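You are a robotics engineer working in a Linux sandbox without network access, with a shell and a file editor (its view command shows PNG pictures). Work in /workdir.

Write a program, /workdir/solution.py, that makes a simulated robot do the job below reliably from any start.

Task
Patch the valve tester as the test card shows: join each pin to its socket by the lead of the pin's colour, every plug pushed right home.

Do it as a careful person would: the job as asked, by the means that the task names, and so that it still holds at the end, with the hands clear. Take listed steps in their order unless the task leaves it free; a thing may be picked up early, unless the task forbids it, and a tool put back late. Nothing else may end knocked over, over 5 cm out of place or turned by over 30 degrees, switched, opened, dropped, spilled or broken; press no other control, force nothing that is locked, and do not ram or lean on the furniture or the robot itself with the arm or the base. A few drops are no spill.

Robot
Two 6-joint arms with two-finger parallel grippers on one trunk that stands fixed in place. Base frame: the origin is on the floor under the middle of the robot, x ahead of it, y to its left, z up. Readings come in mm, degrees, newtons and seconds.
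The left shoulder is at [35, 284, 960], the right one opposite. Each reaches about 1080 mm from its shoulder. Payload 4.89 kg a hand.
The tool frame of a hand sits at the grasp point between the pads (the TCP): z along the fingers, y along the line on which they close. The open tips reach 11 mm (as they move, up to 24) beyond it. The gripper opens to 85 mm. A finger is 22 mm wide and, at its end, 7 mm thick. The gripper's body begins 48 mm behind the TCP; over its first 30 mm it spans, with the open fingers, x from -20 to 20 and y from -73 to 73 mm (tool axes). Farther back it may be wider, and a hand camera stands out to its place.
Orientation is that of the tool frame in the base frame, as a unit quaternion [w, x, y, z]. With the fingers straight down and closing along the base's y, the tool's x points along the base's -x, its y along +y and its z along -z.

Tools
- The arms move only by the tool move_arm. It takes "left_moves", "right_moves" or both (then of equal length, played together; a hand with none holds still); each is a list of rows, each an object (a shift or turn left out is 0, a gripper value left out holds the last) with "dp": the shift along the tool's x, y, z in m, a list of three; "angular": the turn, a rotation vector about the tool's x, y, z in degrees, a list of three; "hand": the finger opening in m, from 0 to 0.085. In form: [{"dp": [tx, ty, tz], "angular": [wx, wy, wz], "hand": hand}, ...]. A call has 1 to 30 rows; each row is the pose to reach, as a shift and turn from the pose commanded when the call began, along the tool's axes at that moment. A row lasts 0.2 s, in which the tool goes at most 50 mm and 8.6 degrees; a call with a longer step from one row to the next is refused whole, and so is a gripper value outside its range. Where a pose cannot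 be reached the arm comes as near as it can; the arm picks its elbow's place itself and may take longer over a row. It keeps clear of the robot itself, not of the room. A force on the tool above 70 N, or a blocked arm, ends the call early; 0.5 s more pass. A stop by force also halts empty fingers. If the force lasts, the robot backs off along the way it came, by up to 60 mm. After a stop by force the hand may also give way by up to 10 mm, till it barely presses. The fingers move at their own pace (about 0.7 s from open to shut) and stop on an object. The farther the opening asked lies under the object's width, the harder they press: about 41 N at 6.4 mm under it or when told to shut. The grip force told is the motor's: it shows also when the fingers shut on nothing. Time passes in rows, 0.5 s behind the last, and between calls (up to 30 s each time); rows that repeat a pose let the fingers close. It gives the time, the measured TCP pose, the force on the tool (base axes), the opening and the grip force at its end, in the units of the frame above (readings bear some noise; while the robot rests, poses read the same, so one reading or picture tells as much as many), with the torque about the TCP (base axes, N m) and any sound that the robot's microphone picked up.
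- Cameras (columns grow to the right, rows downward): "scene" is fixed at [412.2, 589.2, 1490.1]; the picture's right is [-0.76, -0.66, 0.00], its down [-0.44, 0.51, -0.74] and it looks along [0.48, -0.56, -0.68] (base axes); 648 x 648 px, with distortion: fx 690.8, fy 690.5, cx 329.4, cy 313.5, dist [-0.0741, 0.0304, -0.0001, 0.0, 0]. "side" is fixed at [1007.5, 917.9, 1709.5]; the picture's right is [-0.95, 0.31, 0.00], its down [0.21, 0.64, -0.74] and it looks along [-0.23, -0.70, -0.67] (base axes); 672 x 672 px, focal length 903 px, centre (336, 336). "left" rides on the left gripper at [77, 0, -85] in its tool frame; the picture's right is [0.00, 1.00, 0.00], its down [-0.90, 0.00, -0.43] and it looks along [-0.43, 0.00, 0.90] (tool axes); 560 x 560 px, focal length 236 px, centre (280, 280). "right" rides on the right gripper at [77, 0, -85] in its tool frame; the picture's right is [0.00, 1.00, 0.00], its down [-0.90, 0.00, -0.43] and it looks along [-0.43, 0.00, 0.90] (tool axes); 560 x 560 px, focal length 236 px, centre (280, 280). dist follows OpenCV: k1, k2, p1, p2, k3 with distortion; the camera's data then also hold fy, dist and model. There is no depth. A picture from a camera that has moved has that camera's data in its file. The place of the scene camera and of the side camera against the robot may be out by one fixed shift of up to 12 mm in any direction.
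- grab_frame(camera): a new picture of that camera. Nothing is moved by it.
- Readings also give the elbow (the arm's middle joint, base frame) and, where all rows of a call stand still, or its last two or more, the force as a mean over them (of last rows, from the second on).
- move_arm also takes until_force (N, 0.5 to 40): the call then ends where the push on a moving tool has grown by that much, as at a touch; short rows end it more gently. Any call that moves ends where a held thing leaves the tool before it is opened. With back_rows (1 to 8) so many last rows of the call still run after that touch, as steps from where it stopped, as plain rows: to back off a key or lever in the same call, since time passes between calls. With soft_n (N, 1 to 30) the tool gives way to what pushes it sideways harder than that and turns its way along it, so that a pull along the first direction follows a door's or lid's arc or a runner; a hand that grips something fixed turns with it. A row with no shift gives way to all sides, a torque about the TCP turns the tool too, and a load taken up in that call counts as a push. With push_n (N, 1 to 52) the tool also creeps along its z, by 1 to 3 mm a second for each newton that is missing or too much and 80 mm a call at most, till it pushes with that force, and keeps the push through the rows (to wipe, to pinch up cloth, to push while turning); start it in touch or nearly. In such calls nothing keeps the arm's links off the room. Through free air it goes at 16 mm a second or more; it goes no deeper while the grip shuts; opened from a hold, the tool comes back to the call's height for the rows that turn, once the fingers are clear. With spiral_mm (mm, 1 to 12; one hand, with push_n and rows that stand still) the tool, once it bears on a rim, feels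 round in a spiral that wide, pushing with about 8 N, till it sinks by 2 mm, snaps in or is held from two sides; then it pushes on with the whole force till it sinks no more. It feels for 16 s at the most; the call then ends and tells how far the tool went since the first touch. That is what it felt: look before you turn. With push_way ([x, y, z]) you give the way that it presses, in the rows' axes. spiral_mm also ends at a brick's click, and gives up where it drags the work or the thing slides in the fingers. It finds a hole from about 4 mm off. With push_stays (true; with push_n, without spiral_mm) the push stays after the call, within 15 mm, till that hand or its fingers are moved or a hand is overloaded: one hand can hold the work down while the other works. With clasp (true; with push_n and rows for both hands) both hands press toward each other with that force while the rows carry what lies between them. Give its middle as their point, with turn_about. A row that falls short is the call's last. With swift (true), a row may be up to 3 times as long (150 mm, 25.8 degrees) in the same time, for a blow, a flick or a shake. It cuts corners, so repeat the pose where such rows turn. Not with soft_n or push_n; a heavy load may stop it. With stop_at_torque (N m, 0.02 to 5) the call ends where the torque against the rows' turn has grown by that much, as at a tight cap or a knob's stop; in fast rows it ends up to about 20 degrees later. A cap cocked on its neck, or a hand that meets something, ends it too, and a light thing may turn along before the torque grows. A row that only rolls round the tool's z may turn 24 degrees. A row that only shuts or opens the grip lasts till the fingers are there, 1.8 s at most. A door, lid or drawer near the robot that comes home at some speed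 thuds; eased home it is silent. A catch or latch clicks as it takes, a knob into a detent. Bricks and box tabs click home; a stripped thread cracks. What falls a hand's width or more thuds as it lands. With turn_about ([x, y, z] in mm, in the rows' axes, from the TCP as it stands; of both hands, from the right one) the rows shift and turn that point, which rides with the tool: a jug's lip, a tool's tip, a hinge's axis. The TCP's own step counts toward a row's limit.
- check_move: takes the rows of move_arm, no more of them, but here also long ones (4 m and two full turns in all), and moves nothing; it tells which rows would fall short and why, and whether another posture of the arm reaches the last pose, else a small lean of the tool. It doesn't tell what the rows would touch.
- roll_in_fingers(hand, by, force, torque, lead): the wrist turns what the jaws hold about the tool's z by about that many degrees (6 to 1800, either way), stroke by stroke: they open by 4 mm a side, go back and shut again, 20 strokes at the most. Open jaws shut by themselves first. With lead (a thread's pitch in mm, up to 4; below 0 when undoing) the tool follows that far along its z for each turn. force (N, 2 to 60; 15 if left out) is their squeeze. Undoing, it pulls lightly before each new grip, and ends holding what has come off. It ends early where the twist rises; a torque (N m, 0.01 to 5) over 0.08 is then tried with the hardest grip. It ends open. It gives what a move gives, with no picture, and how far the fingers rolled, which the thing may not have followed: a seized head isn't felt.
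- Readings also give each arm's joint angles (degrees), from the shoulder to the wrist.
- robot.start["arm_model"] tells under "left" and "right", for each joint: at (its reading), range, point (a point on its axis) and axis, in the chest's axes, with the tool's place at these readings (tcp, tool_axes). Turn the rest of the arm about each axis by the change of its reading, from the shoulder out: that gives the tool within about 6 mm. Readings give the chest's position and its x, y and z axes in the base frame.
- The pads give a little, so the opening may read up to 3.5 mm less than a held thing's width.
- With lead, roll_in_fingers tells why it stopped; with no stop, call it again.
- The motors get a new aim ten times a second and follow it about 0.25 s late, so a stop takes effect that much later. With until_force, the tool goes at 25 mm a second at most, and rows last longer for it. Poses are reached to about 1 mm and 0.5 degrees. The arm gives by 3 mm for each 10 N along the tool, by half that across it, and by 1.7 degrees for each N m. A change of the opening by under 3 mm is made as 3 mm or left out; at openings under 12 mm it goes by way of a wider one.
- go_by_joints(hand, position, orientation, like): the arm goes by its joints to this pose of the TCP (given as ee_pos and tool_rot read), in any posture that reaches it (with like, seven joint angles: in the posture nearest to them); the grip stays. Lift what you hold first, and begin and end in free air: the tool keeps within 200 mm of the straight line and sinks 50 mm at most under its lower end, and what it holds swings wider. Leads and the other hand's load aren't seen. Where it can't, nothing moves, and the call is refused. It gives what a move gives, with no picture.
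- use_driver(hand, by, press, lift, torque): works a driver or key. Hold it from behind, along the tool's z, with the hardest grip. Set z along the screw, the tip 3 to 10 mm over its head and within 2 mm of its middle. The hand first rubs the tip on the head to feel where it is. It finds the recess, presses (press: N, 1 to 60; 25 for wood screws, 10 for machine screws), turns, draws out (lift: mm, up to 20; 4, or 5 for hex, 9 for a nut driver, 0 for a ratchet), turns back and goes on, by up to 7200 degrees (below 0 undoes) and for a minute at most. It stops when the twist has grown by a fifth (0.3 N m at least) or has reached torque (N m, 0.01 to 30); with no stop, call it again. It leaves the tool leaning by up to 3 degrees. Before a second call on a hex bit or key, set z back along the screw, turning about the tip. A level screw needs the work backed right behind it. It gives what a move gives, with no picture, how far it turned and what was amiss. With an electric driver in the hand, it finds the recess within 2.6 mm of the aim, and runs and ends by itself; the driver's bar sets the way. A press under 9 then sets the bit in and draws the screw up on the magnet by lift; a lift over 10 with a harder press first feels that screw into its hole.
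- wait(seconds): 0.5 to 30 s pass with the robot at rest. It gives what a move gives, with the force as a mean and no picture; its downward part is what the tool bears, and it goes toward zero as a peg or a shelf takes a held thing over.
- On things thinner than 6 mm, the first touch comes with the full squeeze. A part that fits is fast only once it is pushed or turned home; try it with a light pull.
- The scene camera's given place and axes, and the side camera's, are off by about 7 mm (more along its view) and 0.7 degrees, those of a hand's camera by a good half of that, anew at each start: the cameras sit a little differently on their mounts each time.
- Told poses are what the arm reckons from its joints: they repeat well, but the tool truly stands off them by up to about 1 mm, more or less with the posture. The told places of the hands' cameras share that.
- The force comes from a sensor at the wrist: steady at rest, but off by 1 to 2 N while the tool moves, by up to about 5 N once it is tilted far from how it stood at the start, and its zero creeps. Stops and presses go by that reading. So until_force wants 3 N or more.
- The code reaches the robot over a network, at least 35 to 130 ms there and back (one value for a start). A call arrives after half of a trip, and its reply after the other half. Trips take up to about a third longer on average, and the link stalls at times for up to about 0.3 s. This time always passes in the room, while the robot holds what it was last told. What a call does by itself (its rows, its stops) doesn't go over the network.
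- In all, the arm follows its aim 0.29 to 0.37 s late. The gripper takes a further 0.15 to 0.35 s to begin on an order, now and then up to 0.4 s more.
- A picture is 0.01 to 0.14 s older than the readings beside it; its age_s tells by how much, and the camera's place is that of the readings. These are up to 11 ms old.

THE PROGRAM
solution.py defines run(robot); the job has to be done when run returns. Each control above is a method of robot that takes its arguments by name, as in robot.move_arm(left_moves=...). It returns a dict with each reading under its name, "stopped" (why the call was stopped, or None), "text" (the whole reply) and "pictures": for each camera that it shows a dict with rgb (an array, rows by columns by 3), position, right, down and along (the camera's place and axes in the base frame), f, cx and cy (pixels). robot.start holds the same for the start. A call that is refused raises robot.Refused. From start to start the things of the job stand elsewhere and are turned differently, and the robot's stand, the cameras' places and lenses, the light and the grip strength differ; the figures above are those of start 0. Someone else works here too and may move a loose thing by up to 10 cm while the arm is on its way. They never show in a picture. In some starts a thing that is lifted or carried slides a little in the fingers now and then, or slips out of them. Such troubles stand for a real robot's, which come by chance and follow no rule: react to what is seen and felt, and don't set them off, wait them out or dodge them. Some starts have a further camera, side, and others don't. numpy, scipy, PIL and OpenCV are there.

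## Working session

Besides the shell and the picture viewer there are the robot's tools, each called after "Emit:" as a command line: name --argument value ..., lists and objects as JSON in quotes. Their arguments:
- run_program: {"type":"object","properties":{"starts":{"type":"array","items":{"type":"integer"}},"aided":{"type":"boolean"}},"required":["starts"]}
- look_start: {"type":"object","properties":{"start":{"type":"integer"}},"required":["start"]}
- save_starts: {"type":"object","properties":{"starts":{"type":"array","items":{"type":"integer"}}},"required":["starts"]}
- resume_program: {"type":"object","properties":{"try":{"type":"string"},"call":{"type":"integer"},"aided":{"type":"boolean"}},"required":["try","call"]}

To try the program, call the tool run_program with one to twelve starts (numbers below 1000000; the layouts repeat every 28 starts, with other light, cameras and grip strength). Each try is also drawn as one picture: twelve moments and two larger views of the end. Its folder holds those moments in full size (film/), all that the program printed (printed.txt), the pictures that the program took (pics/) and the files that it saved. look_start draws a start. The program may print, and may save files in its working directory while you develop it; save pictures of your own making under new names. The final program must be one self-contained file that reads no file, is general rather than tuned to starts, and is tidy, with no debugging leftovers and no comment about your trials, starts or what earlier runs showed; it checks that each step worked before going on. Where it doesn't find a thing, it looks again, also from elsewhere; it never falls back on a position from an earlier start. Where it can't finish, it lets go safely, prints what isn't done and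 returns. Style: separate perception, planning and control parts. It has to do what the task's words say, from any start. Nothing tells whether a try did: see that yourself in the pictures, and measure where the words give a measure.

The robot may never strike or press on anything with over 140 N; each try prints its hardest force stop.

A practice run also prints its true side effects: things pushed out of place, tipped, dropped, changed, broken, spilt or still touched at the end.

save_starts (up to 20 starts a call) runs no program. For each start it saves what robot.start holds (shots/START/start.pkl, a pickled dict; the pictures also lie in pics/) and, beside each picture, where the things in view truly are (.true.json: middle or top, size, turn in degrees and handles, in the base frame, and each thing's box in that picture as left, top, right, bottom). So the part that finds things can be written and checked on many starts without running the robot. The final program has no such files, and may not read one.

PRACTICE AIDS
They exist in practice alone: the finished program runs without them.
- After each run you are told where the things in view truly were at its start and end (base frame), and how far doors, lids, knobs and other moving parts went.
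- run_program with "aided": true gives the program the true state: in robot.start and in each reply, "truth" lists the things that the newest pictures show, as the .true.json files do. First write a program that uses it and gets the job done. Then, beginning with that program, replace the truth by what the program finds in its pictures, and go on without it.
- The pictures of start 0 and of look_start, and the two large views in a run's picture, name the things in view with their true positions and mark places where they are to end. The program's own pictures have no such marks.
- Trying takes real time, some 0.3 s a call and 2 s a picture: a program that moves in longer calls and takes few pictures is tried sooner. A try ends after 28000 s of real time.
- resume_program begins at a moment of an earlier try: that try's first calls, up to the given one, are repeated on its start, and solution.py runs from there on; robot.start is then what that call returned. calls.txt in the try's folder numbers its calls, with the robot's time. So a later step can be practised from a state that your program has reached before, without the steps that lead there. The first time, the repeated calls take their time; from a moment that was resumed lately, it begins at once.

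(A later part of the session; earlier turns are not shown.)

View /workdir/v/a.png

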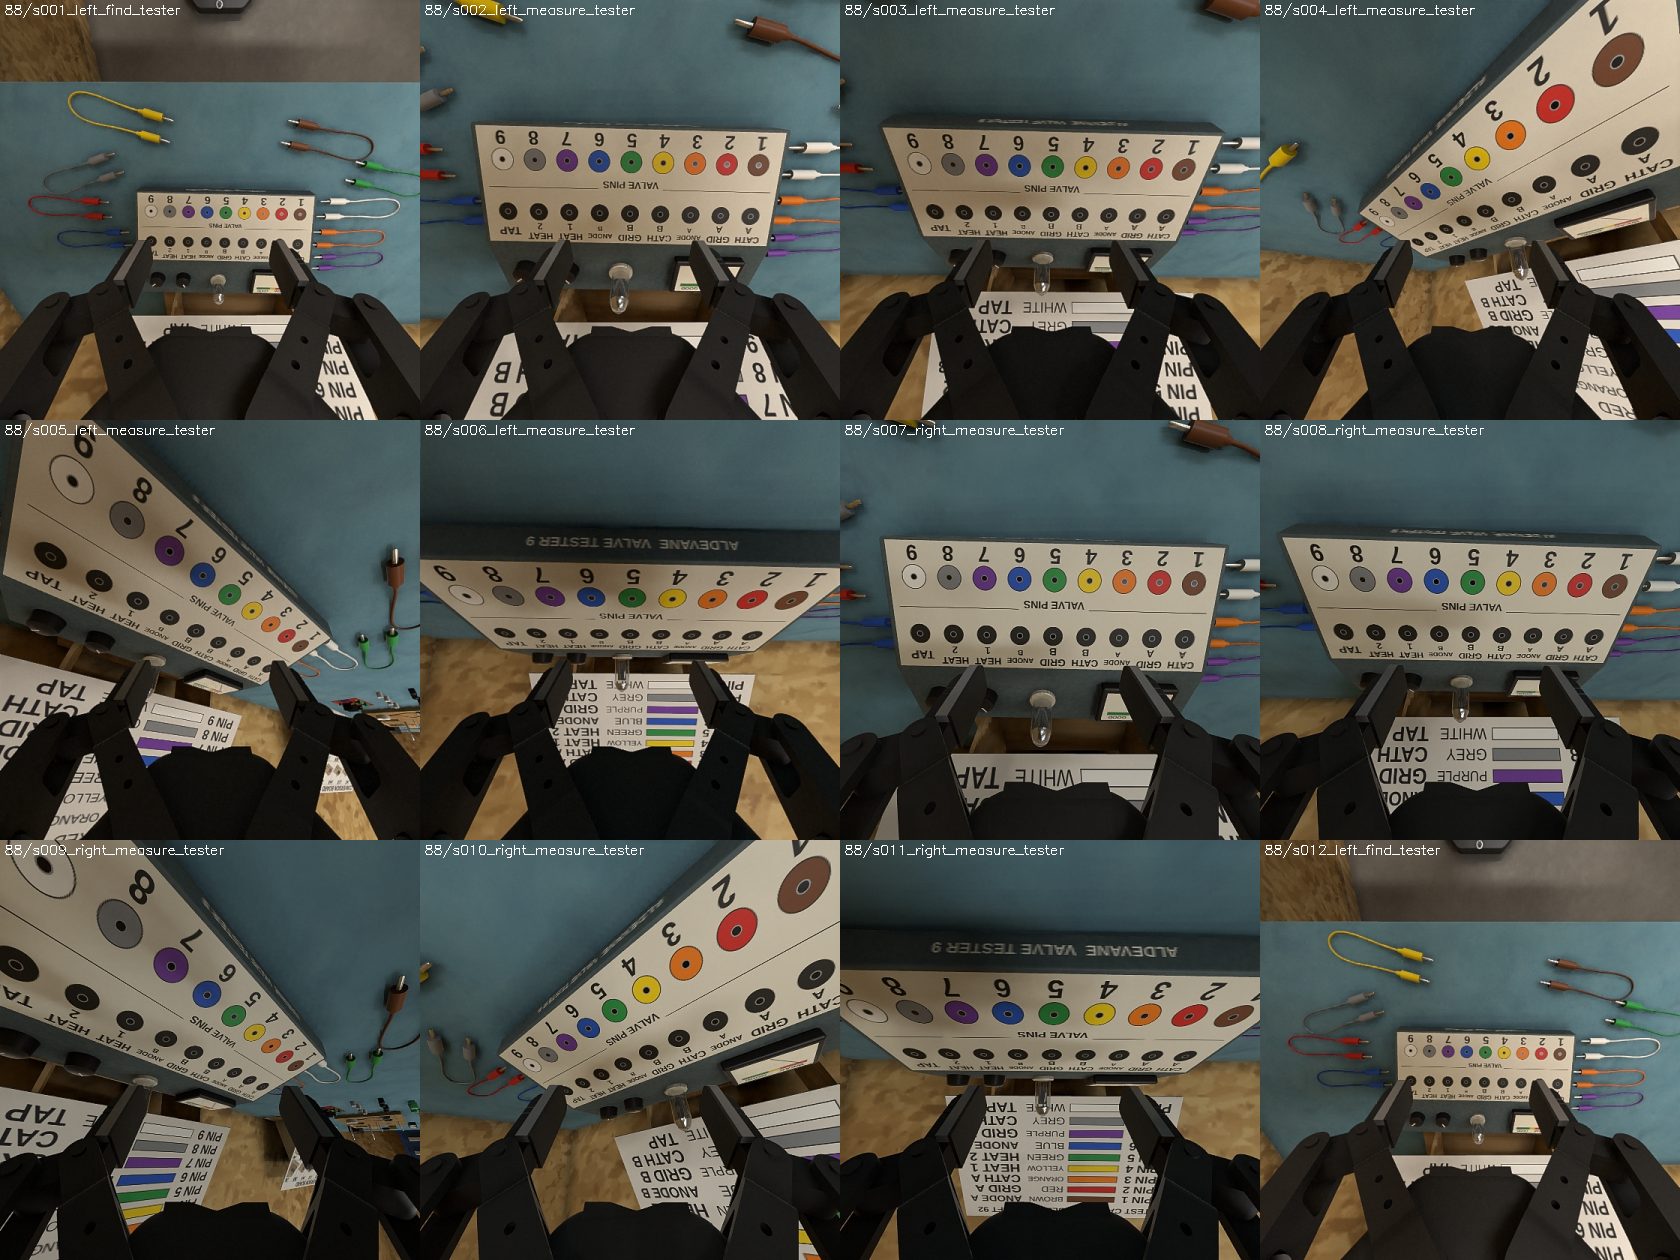

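```bash
cd /workdir && ls && wc -l src/* && cat src/20_panel.py
```

```text
base.py
build.sh
cam.py
crop.py
dev.py
dev_hooks.py
dry.py
e1.py
e2.py
e3.py
e4.py
e5.py
e6.py
e7.py
e8.py
e9.py
ed.py
mont.py
o1.txt
o2.txt
old
p1.py
p2.py
p3.py
picks.pkl
pics
runs
shots
show.py
solution.py
src
src_old13
st.py
start0
t1.py
t10.py
t11.py
t12.py
t13.py
t14.py
t15.py
t16.py
t17.py
t18.py
t19.py
t2.py
t20.py
t21.py
t22.py
t23.py
t24.py
t25.py
t26.py
t27.py
t28.py
t29.py
t3.py
t30.py
t31.py
t32.py
t33.py
t34.py
t35.py
t36.py
t37.py
t38.py
t39.py
t4.py
t40.py
t41.py
t42.py
t43.py
t44.py
t45.py
t46.py
t47.py
t48.py
t49.py
t5.py
t50.py
t6.py
t7.py
t8.py
t9.py
testers.pkl
v
   225 src/00_head.py
    79 src/10_camera.py
   131 src/20_panel.py
   350 src/30_plugs.py
   147 src/35_room.py
    74 src/50_kin.py
   503 src/55_plan.py
   112 src/70_control.py
    73 src/75_hands.py
   578 src/80_job.py
  2272 total
# --- the tester

# The white pin has the panel's own colour, so it is of no use as a mark.
MARKS = [(row, column) for row in (0, 1) for column in range(9) if (row, column) != (0, 8)]


def disc_map(view, xs, ys, height, radius):
    """How much each place of a level plane looks like a disc on the pale panel."""
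    pale = view.sample(level_grid(xs, ys, height)).min(axis=2)
    step = xs[1] - xs[0]
    offsets = np.arange(-8, 9) * step
    distance = np.hypot(*np.meshgrid(offsets, offsets))
    inner = (distance < radius - 3).astype(np.float32)
    inside = cv2.filter2D(pale, -1, inner / inner.sum())
    arcs = []
    for angle in np.arange(0, 360, 60):
        dx, dy = heading(angle)[:2] * (radius + 5) / step
        arcs.append(cv2.warpAffine(cv2.blur(pale, (3, 3)), np.float32([[1, 0, dx], [0, 1, dy]]),
                                   pale.shape[::-1]))
    around = np.sort(arcs, axis=0)[1]
    return np.clip((around - inside) / (around + inside + 40), 0, 0.3)


def search_tester(view, heights):
    """The place where the pattern of sockets fits best, and how well (0 to 1)."""
    step = 2.0
    xs, ys = np.arange(450, 1200, step), np.arange(-600, 600, step)
    rise = ROW_GAP * np.sin(np.radians(SLOPE))
    best, best_score = None, 0.0
    for height in heights:
        maps = [cv2.dilate(disc_map(view, xs, ys, height + rise * row, DISC_RADII[row]),
                           np.ones((3, 3))) for row in (0, 1)]
        for yaw in np.arange(-40, 41, 2.0):
            pattern = Tester(np.zeros(3), yaw)
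            total = np.zeros_like(maps[0])
            for row, column in MARKS:
                dx, dy = np.round(pattern.socket(row, column)[:2] / step).astype(int)
                total += np.roll(maps[row], (-dx, -dy), axis=(0, 1))
            total = cv2.blur(total, (3, 3)) / (0.3 * len(MARKS))
            i, j = np.unravel_index(total.argmax(), total.shape)
            if total[i, j] > best_score:
                best, best_score = Tester([xs[i], ys[j], height], yaw), float(total[i, j])
    return best, best_score


def find_disc(view, tester, mark, reach):
    """The pixel of a socket's middle, from the rim of its disc; None if it is hidden."""
    radius = DISC_RADII[mark[0]]
    angles = np.linspace(0, 2 * np.pi, 36, endpoint=False)
    spokes = np.column_stack([np.cos(angles), np.sin(angles)])
    plane = np.array([tester.row, tester.uphill])
    centre = tester.socket(*mark)
    for span in (reach, 2.0):
        radii = np.arange(radius - span - 1.5, radius + span + 1.6, 0.25)
        colour = view.sample(centre + (spokes @ plane)[:, None] * radii[:, None])
        pale = cv2.GaussianBlur(colour.min(axis=2), (7, 1), 1.5)
        rise = pale[:, 8:] - pale[:, :-8]
        peak = np.clip(rise.argmax(axis=1), 1, rise.shape[1] - 2)
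        before, top, after = (rise[np.arange(36), peak + k] for k in (-1, 0, 1))
        fine = np.clip(0.5 * (after - before) / (2 * top - before - after + 1e-6), -1, 1)
        miss = radii[4] + 0.25 * (peak + fine) - radius
        sharp = top > max(12.0, 0.5 * np.percentile(top, 75))
        if sharp.sum() < 20:
            return None
        model = np.column_stack([spokes, np.ones(36)])
        weight = sharp.astype(float)
        for _ in range(6):
            fit = np.linalg.lstsq(model * weight[:, None], miss * weight, rcond=None)[0]
            left = miss - model @ fit
            weight = sharp / np.sqrt(1 + (left / 0.4) ** 2)
        centre = centre + fit[:2] @ plane
    if (sharp & (np.abs(left) < 0.6)).sum() < 24 or abs(fit[2]) > 0.8:
        return None
    return view.project(centre)


def find_discs(view, tester, reach=3.0):
    found = {mark: find_disc(view, tester, mark, reach) for mark in MARKS}
    return {mark: pixel for mark, pixel in found.items() if pixel is not None}


def disc_errors(view, tester, discs):
    if not discs:
        return np.zeros(0)
    points = np.array([tester.socket(*mark) for mark in discs])
    return (view.project(points) - np.array(list(discs.values()))).ravel()


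def follow_tester(view, tester, mark, reach):
    """The tester as a view shows it round one socket, and how many sockets bear that out.

    reach is how far it may lie from where it is thought to be, in mm.
    """
    before = tester
    for span in (reach, 2.0):
        discs = find_discs(view, tester, span)
        if not discs:
            return tester, 0
        doubts = np.repeat([0.4 + np.linalg.norm(tester.socket(*other) - tester.socket(*mark)) / 50
                            for other in discs], 2)

        def errors(x):
            guess = Tester(before.origin + x[:3], before.yaw + x[3])
            return np.append(disc_errors(view, guess, discs) / doubts, x / (reach, reach, 1, reach / 10))

        x = least_squares(errors, np.zeros(4), loss="soft_l1").x
        tester = Tester(before.origin + x[:3], before.yaw + x[3])
    return tester, len(discs)


def calibrate(views, tester, mounts):
    """Fit the tester and the cameras' mounts to views: (tester, mounts, sockets seen by each, miss)."""
    for reach in (5.0, 3.0, 2.0):
        discs = [find_discs(view, tester, reach) for view in views]

        def errors(x):
            guess = Tester(x[:3], x[3])
            for view in views:
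                view.set_mount(x[4:10] if view.hand == "left" else x[10:16])
            spread = np.tile([4.0, 4.0, 4.0, 0.4, 0.4, 0.4], 2)
            return np.concatenate([disc_errors(view, guess, seen) / 0.6
                                   for view, seen in zip(views, discs)] + [x[4:] / spread])

        start = np.concatenate([tester.origin, [tester.yaw], mounts["left"], mounts["right"]])
        x = least_squares(errors, start, loss="soft_l1").x
        misses = errors(x)[:-12] * 0.6
        tester, mounts = Tester(x[:3], x[3]), {"left": x[4:10], "right": x[10:16]}
    counts = {hand: sum(len(seen) for view, seen in zip(views, discs) if view.hand == hand) for hand in HANDS}
    return tester, mounts, counts, float(np.sqrt(np.mean(misses ** 2))) if len(misses) else 99.0
```

```bash
cd /workdir && cat src/00_head.py src/10_camera.py && cat dev.py dev_hooks.py e4.py build.sh ed.py
```

```text
"""Patch the valve tester as its test card shows.

Each lead is lifted from the bench by one plug. The other hand takes the plug that
hangs down, so that both ends stay under control, and the two plugs are pushed home
one after the other. The parts are: geometry, perception, planning, control, the job.
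"""
from collections import namedtuple
from itertools import product

import cv2
import numpy as np
from scipy.optimize import least_squares, linear_sum_assignment
from scipy.spatial.transform import Rotation

# The colours of the pins from left to right, and of the card's rows from the top.
PIN_ROW = ["brown", "red", "orange", "yellow", "green", "blue", "purple", "grey", "white"]

# Sizes of the parts, in mm and degrees. Lengths on a plug count from the tip of its pin.
PITCH, ROW_GAP, SLOPE = 34.0, 55.0, 20.0
PIN_ROW_HEIGHT = 42.5
TESTER_FRONT, TESTER_BACK, TESTER_HALF_WIDTH, DECK_HEIGHT = -34.0, 168.0, 167.0, 33.0
DISC_RADII = (11.0, 9.5)
PIN_END, BARREL_MIDDLE, PINCH, BARREL_END, PLUG_END = 17.5, 32.5, 39.5, 47.5, 57.0
PIN_RADIUS, BARREL_RADIUS = 2.0, 6.0
CABLE_LENGTH = 228.0
CARD_WIDTH, CARD_HEIGHT, CARD_LEAN, CARD_STAND = 420.0, 300.0, 30.0, 102.0
CARD_ROWS = 246.0 - 27.8 * np.arange(9)
CARD_BAR, CARD_TEXT, LABEL_TEXT = (-113.0, -13.0), (77.0, 202.0), (11.0, 35.0)

# The hand, in tool axes.
FINGER_TIP, FINGER_HALF_WIDTH, FINGER_THICKNESS = 24.0, 11.0, 7.0

HANDS = ("left", "right")
OTHER = {"left": "right", "right": "left"}
SIDE = {"left": 1.0, "right": -1.0}


class Setback(Exception):
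    """A step did not work out; the job decides how to go on."""


class Caught(Exception):
    """A hand cannot be freed from the wiring, so the job ends there."""


# ======================================================================== geometry

EX, EY, UP = np.eye(3)
FINGERS_DOWN = np.diag([-1.0, 1.0, -1.0])

Pose = namedtuple("Pose", "p R")


def unit(v):
    v = np.asarray(v, float)
    return v / np.linalg.norm(v, axis=-1, keepdims=True)


def across(v, axis):
    """The part of v that is square to the unit vector axis."""
    return v - axis * np.dot(v, axis)


def turn(axis, degrees):
    """The matrix of a turn about a unit axis."""
    return cv2.Rodrigues(np.asarray(axis, float) * np.radians(degrees))[0]


def turn_between(a, b):
    """The matrix of the shortest turn that takes unit vector a to b."""
    axis = np.cross(a, b)
    size = np.linalg.norm(axis)
    return np.eye(3) if size < 1e-9 else turn(axis / size, angle_between(a, b))


def angle_between(a, b):
    return float(np.degrees(np.arctan2(np.linalg.norm(np.cross(a, b)), np.dot(a, b))))


def rotation_vector(matrix):
    """A turn as its axis times its angle in degrees."""
    return np.degrees(cv2.Rodrigues(np.ascontiguousarray(matrix))[0].ravel())


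def heading(degrees):
    return np.array([np.cos(np.radians(degrees)), np.sin(np.radians(degrees)), 0.0])


def frame(z, x):
    z = unit(z)
    x = unit(across(np.asarray(x, float), z))
    return np.column_stack([x, np.cross(z, x), z])


def shifted(pose, shift):
    return Pose(pose.p + shift, pose.R)


def leaning(lean, side, roll=0.0):
    """Tool axes whose wrist leans from upright toward the level direction side."""
    tip = turn(unit(np.cross(UP, side)), lean)
    return tip @ turn(UP, roll) @ FINGERS_DOWN


def tilt_and_roll(axes):
    """Split tool axes into a roll about the vertical and a tilt after it."""
    tilt = turn_between(-UP, axes[:, 2])
    x = tilt.T @ axes[:, 0]
    return rotation_vector(tilt), float(np.degrees(np.arctan2(-x[1], -x[0])))


def blend(a, b, shares):
    """Poses on the way from a to b. The roll never passes the wrist's stop."""
    (tilt_a, roll_a), (tilt_b, roll_b) = tilt_and_roll(a.R), tilt_and_roll(b.R)
    poses = []
    for s in shares:
        tilt = cv2.Rodrigues(np.radians(tilt_a + s * (tilt_b - tilt_a)))[0]
        roll = turn(UP, roll_a + s * (roll_b - roll_a))
        poses.append(Pose(a.p + s * (b.p - a.p), tilt @ roll @ FINGERS_DOWN))
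    return poses


def gap(a, b):
    """How far two poses lie apart, in mm and in degrees."""
    return (float(np.linalg.norm(a.p - b.p)),
            float(np.linalg.norm(rotation_vector(a.R.T @ b.R))))


def segment_distance(points, start, end):
    """How far points lie from a segment, and at what share of its length."""
    span = end - start
    share = (points - start) @ span / (span @ span + 1e-9)
    nearest = start + np.clip(share, 0, 1)[..., None] * span
    return np.linalg.norm(points - nearest, axis=-1), share


def box_distance(points, low, high):
    """How far points lie outside a box; below 0 within it."""
    over = np.maximum(np.subtract(low, points), np.subtract(points, high))
    return np.linalg.norm(np.maximum(over, 0), axis=-1) + np.minimum(over.max(axis=-1), 0)


def finger_tip(opening):
    """How far the fingers reach beyond the TCP; they swing back as they open."""
    return FINGER_TIP - 13.0 * (opening / 85.0) ** 2.3


class Plug(namedtuple("Plug", "tip axis")):
    """A plug's place: the tip of its pin and the way that the pin points."""

    def at(self, length):
        return self.tip - self.axis * length

    @property
    def middle(self):
        return self.at(BARREL_MIDDLE)

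    @property
    def slant(self):
        """Of a plug in tool axes: its angle to the fingers."""
        return float(np.degrees(np.arctan2(self.axis[0], self.axis[2])))

    def distance(self, points):
        """How far points lie from the plug's middle line."""
        return segment_distance(points, self.tip, self.at(PLUG_END))[0]

    def in_tool(self, pose):
        return Plug(pose.R.T @ (self.tip - pose.p), pose.R.T @ self.axis)

    def in_base(self, pose):
        return Plug(pose.p + pose.R @ self.tip, pose.R @ self.axis)


class Tester:
    """The tester's place: its middle pin and the heading of its depth."""

    def __init__(self, origin, yaw):
        self.origin, self.yaw = np.asarray(origin, float), float(yaw)
        self.bench = self.origin[2] - PIN_ROW_HEIGHT
        self.back = heading(yaw)
        self.row = np.cross(self.back, UP)
        slope = np.radians(SLOPE)
        self.uphill = self.back * np.cos(slope) + UP * np.sin(slope)
        self.normal = UP * np.cos(slope) - self.back * np.sin(slope)

    def socket(self, row, column):
        return self.origin + self.row * PITCH * (column - 4) + self.uphill * ROW_GAP * row

    def height(self, points):
        """How far points lie over the panel's plane."""
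        return (points - self.origin) @ self.normal

    def local(self, points):
        """Points as depth, place along the rows and height, from the middle pin."""
        return (points - self.origin) @ np.column_stack([self.back, self.row, UP])

    def distance(self, points):
        """How far points lie outside the tester's body, at least; below 0 within it."""
        depth, place, height = np.moveaxis(self.local(points), -1, 0)
        return np.max([TESTER_FRONT - depth, depth - TESTER_BACK, np.abs(place) - TESTER_HALF_WIDTH,
                       height - DECK_HEIGHT, self.height(points)], axis=0)

    def hides(self, point, eye):
        return bool(self.distance(np.linspace(point, eye, 60)).min() < 0)


class Card:
    """The test card's place: the middle of its lower edge and the heading of its lean."""

    def __init__(self, origin, yaw):
        self.origin, self.back = np.asarray(origin, float), heading(yaw)
        self.row = np.cross(self.back, UP)
        lean = np.radians(CARD_LEAN)
        self.rise = self.back * np.sin(lean) + UP * np.cos(lean)

    def distance(self, points):
        """How far points lie from the card and the stand under it."""
        offsets = points - self.origin
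        card = offsets @ np.column_stack([self.row, self.rise, np.cross(self.row, self.rise)])
        stand = offsets @ np.column_stack([self.row, self.back, UP])
        return np.minimum(
            box_distance(card, (-CARD_WIDTH / 2, 0, -8), (CARD_WIDTH / 2, CARD_HEIGHT, 0)),
            box_distance(stand, (-150, 25, -200), (150, 200, 0)))


# ====================================================================== perception

class View:
    """A hand camera's picture, with the camera's place put right for its mount."""

    def __init__(self, hand, picture, tool, opening, mount, palette):
        self.hand, self.picture, self.tool, self.opening = hand, picture, tool, opening
        self.rgb = np.asarray(picture["rgb"], np.float32)
        self.f = float(picture["f"])
        self.centre = np.array([picture["cx"], picture["cy"]], float) - 0.5
        told = np.column_stack([picture["right"], picture["down"], picture["along"]])
        self.told = Pose(np.asarray(picture["position"], float), told)
        self.set_mount(mount)
        self.palette, self.matches = palette, {}

    def set_mount(self, mount):
        self.position = self.told.p + self.told.R @ mount[:3]
        self.axes = self.told.R @ cv2.Rodrigues(np.radians(mount[3:]))[0]

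    def project(self, points):
        seen = (np.asarray(points, float) - self.position) @ self.axes
        return self.centre + self.f * seen[..., :2] / np.maximum(seen[..., 2:], 1e-3)

    def rays(self, pixels):
        flat = (np.asarray(pixels, float) - self.centre) / self.f
        return unit(np.concatenate([flat, np.ones_like(flat[..., :1])], -1) @ self.axes.T)

    def on_plane(self, pixels, point, normal):
        rays = self.rays(pixels)
        reach = np.dot(point - self.position, normal) / (rays @ normal)
        return self.position + rays * reach[..., None]

    def sample(self, points, image=None):
        """The image's values where a two-dimensional array of points shows; 0 outside."""
        pixels = np.clip(self.project(points), -99, 9999).astype(np.float32)
        return cv2.remap(self.rgb if image is None else image,
                         pixels[..., 0], pixels[..., 1], cv2.INTER_LINEAR)

    def match(self, colour):
        if colour not in self.matches:
            self.matches[colour] = self.palette.match(self.rgb, colour) * self.clear()
        return self.matches[colour]

    def solid(self):
        """Where the picture shows anything but the bare bench and the hand's own fingers."""
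        if "solid" not in self.matches:
            self.matches["solid"] = self.palette.solid(self.rgb) * self.clear()
        return self.matches["solid"]

    def things(self):
        """Like solid, but without the shadows, which are darker than the bench round them."""
        if "things" not in self.matches:
            light = brightness(self.rgb)
            filled = np.where(self.clear() - self.solid() > 0.5, light, np.median(light))
            shade = cv2.medianBlur((filled * 40).astype(np.uint8), 51) / 40 - light
            self.matches["things"] = self.palette.solid(
                self.rgb, np.clip(0.2 + 1.2 * shade, 0.14, 0.4)) * self.clear()
        return self.matches["things"]

    def clear(self):
        """1 where the picture shows the room, 0 where the hand's own fingers are."""
        mask = np.ones(self.rgb.shape[:2], np.float32)
        half, tip = self.opening / 2, finger_tip(self.opening)
        for side in (-1, 1):
            pad = [(half, tip + 1), (half + 9, tip + 1), (half, tip - 42), (half + 12, tip - 42)]
            link = [(half, tip - 42), (half + 16, tip - 34), (55 + half / 2, -62), (8, -55), (8, -90)]
            palm = [(0, -47), (22, -47), (45, -70), (0, -90)]
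            for outline, width in ((pad, 12), (link, 14), (palm, 18)):
                corners = np.array([(x, side * y, z) for x in (-width, width) for y, z in outline])
                pixels = self.project(self.tool.p + corners @ self.tool.R.T)
                cv2.fillConvexPoly(mask, cv2.convexHull(pixels.astype(np.int32)), 0.0)
        return mask


def level_grid(xs, ys, height):
    x, y = np.meshgrid(xs, ys, indexing="ij")
    return np.stack([x, y, np.full_like(x, height, dtype=float)], -1)


import glob,pickle,time,os,sys,json,re
exec(''.join(open(f).read() for f in sorted(glob.glob('/workdir/src/[0-9]*.py'))))
np.set_printoptions(precision=1, suppress=True, linewidth=200)
def V(f,mount=None,pal=None):
    if not os.path.exists(f): f=sorted(glob.glob(f))[0]
    d=pickle.load(open(f,'rb')); d['rgb']=cv2.imdecode(d['rgb'],1)[:,:,::-1]
    if pal is None and d.get('palette'):
        P=Palette.__new__(Palette); P.__dict__.update(d['palette']); pal={d['hand']:P}
    v=View(d['hand'],d,Pose(*d['tool']),d['opening'],d['mount'] if mount is None else mount[d['hand']],pal and pal[d['hand']]); v.name=os.path.basename(f)[:-4]; v.d=d; return v
def bgr(a): return np.ascontiguousarray(np.clip(a,0,255).astype(np.uint8)[:,:,::-1])
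def tile(ims,cols,out):
    h=max(i.shape[0] for i in ims); w=max(i.shape[1] for i in ims)
    ims=[cv2.copyMakeBorder(i if i.ndim==3 else cv2.cvtColor(i,cv2.COLOR_GRAY2BGR),0,h-i.shape[0],0,w-i.shape[1],0) for i in ims]
    while len(ims)%cols: ims.append(ims[0]*0)
    cv2.imwrite(out,np.vstack([np.hstack(ims[i:i+cols]) for i in range(0,len(ims),cols)]))
def calib(run):
    o,y,m=pickle.load(open(run+'/calib.pkl','rb'))[:3]; return Tester(o,y),m
def draw(im,v,plug,col=(0,255,255),k=1,off=(0,0)):
    side=unit(np.cross(plug.axis,plug.middle-v.position))
    pts=[plug.at(s)+side*t for s,t in [(0,0),(17.5,0),(17.5,6),(47.5,6),(47.5,-6),(17.5,-6),(17.5,0)]]
    cv2.polylines(im,[np.round(((v.project(np.array(pts))-off+0.5)*k-0.5)*16).astype(np.int32)],False,col,1,cv2.LINE_AA,4)
def truth(s):
    out={}
    for f in glob.glob(f'/workdir/shots/{s%28}/pics/*.true.json'):
        for t in json.load(open(f))['things']:
            if t['name'].endswith('plug'): out[tuple(t['centre'])]=t
    return list(out.values())
# ---------------------------------------------------------------- development hooks
import pickle as _pk, time as _tm, sys as _sys, traceback as _tb, re as _re
np.set_printoptions(precision=1, suppress=True, linewidth=250)
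_N=[0,0]; _T0=_tm.time(); TAG=['']; PEEK=[True]
def _fmt(x):
    if isinstance(x,Plug): return 'Plug(mid %s ax %s)'%(x.middle,np.array2string(x.axis,precision=2))
    if isinstance(x,(float,np.floating)): return '%.2f'%x
    if isinstance(x,dict): return '{'+', '.join('%s: %s'%(k,_fmt(v)) for k,v in x.items())+'}'
    if isinstance(x,(list,tuple)): return '['+', '.join(_fmt(v) for v in x)+']'
    return str(x)
def note(*a):
    with open('log.txt','a') as f: f.write(' '.join(_fmt(x) for x in a)+'\n')
def dump(name,x): _pk.dump(x,open(name+'.pkl','wb'))
def _caller(skip=()):
    f=_sys._getframe(2)
    while f.f_code.co_name.startswith(('<','_')) or f.f_code.co_name in skip: f=f.f_back
    return f.f_code.co_name
_look=Arms.look
def _look2(self,hand):
    r=self.robot.grab_frame(camera=hand); v=View(hand,r['pictures'][hand],self.pose(hand),self.opening(hand),self.mounts[hand],self.palettes[hand]); _N[0]+=1; _N[1]+=1
    tr=[(t['centre'],t['yaw'],t['tilt']) for t in r.get('truth') or [] if t['name']==TAG[0][1:]+' test plug']
    d=dict(v.picture); d['rgb']=cv2.imencode('.png',v.picture['rgb'][:,:,::-1])[1]
    d.update(truth=tr,hand=hand,tool=tuple(v.tool),opening=v.opening,mount=self.mounts[hand],other=tuple(self.pose(OTHER[hand])),other_opening=self.opening(OTHER[hand]),time=self.reading['time'],palette=self.palettes[hand] and self.palettes[hand].__dict__,grips={h:tuple(g) for h,g in getattr(self,'_grips',{}).items()})
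    name=f"s{_N[0]:03d}_{hand}_{_caller(('view_from','views_from','peek'))}{TAG[0]}"
    _pk.dump(d,open(name+'.pkl','wb')); note(f'   [{_N[1]}] snap',name); v.name=name
    return v
Arms.look=_look2
def peek(job,*cams):
    if not PEEK[0]: return
    job.arms._grips=job.grips
    for c in cams:
        if c in HANDS: job.arms.look(c)
        else:
            r=job.arms.robot.grab_frame(camera=c); _N[0]+=1; _N[1]+=1
            name=f"s{_N[0]:03d}_{c}_{_caller(('peek',))}{TAG[0]}.jpg"; cv2.imwrite(name,r['pictures'][c]['rgb'][:,:,::-1]); note(f'   [{_N[1]}] snap',name)
            if r.get('truth'): note('   truth',[(t['centre'],t['yaw'],t['tilt']) for t in r['truth'] if t['name']==TAG[0][1:]+' test plug'])
_send=Arms.send
def _send2(self,paths,openings=None,**o):
    ok=_send(self,paths,openings,**o); _N[1]+=1; r=self.reading
    s=f"   [{_N[1]}] {_caller(('move','go','creep','enter','travel','view_from','views_from','grip','press','feel'))} t={r['time']} real={_tm.time()-_T0:.0f} n={len(next(iter(paths.values())))} {({k:v for k,v in o.items() if k!='push_way'}) or ''}"
    for h in paths: s+=f" {h[0].upper()} {self.pose(h).p} e={gap(self.pose(h),paths[h][-1])[0]:.1f}/{gap(self.pose(h),paths[h][-1])[1]:.1f} F={self.force(h)} o={self.opening(h)}"
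    extra=[l[:150] for l in r['text'].split('\n') if ':' in l and not l.startswith(('left_','right_','time','chest','left joints','right joints','stopped'))]
    note(s,('STOP '+r['stopped'][:130]) if r['stopped'] else '',extra or '')
    for h in paths:
        if ok and not o.get('push_n') and gap(self.pose(h),paths[h][-1])[0]>8:
            a=self.pose(h); b=paths[h][-1]; _N[1]+=1
            note('SHORT',r['text'][:0],r[h+'_joint angles'],self.robot.check_move(**{h+'_moves':[{'dp':(a.R.T@(b.p-a.p)/1000).tolist(),'angular':rotation_vector(a.R.T@b.R).tolist()}]})['text'][:400])
    return ok
Arms.send=_send2
_wait=Arms.wait
def _wait2(self,s):
    _wait(self,s); _N[1]+=1
Arms.wait=_wait2
_patch=Job.patch
def _patch2(self,c):
    TAG[0]='_'+c; self.arms._grips=self.grips; note('=====',c); return _patch(self,c)
Job.patch=_patch2
_run=run
def run(robot):
    try: _run(robot)
    except Exception as e:
        note(_tb.format_exc()); print('failed',TAG,repr(e)[:200])
#!/bin/bash
cd /workdir; cat src/[0-9]*.py "$@" > solution.py; python -c "import ast;ast.parse(open('solution.py').read())"; python -m pyflakes solution.py 2>/dev/null; wc -l solution.py
def sub(path,old,new,count=1):
    s=open(path).read(); assert old in s,(path,old[:60]); open(path,'w').write(s.replace(old,new,count))
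def cut(path,start,end,new):
    s=open(path).read(); i=s.index(start); j=s.index(end,i) if end else len(s); open(path,'w').write(s[:i]+new+s[j:])
J='src/80_job.py'; C='src/70_control.py'; P='src/55_plan.py'; H='src/00_head.py'; G='src/30_plugs.py'; R='src/35_room.py'; N='src/20_panel.py'; K='src/50_kin.py'
```

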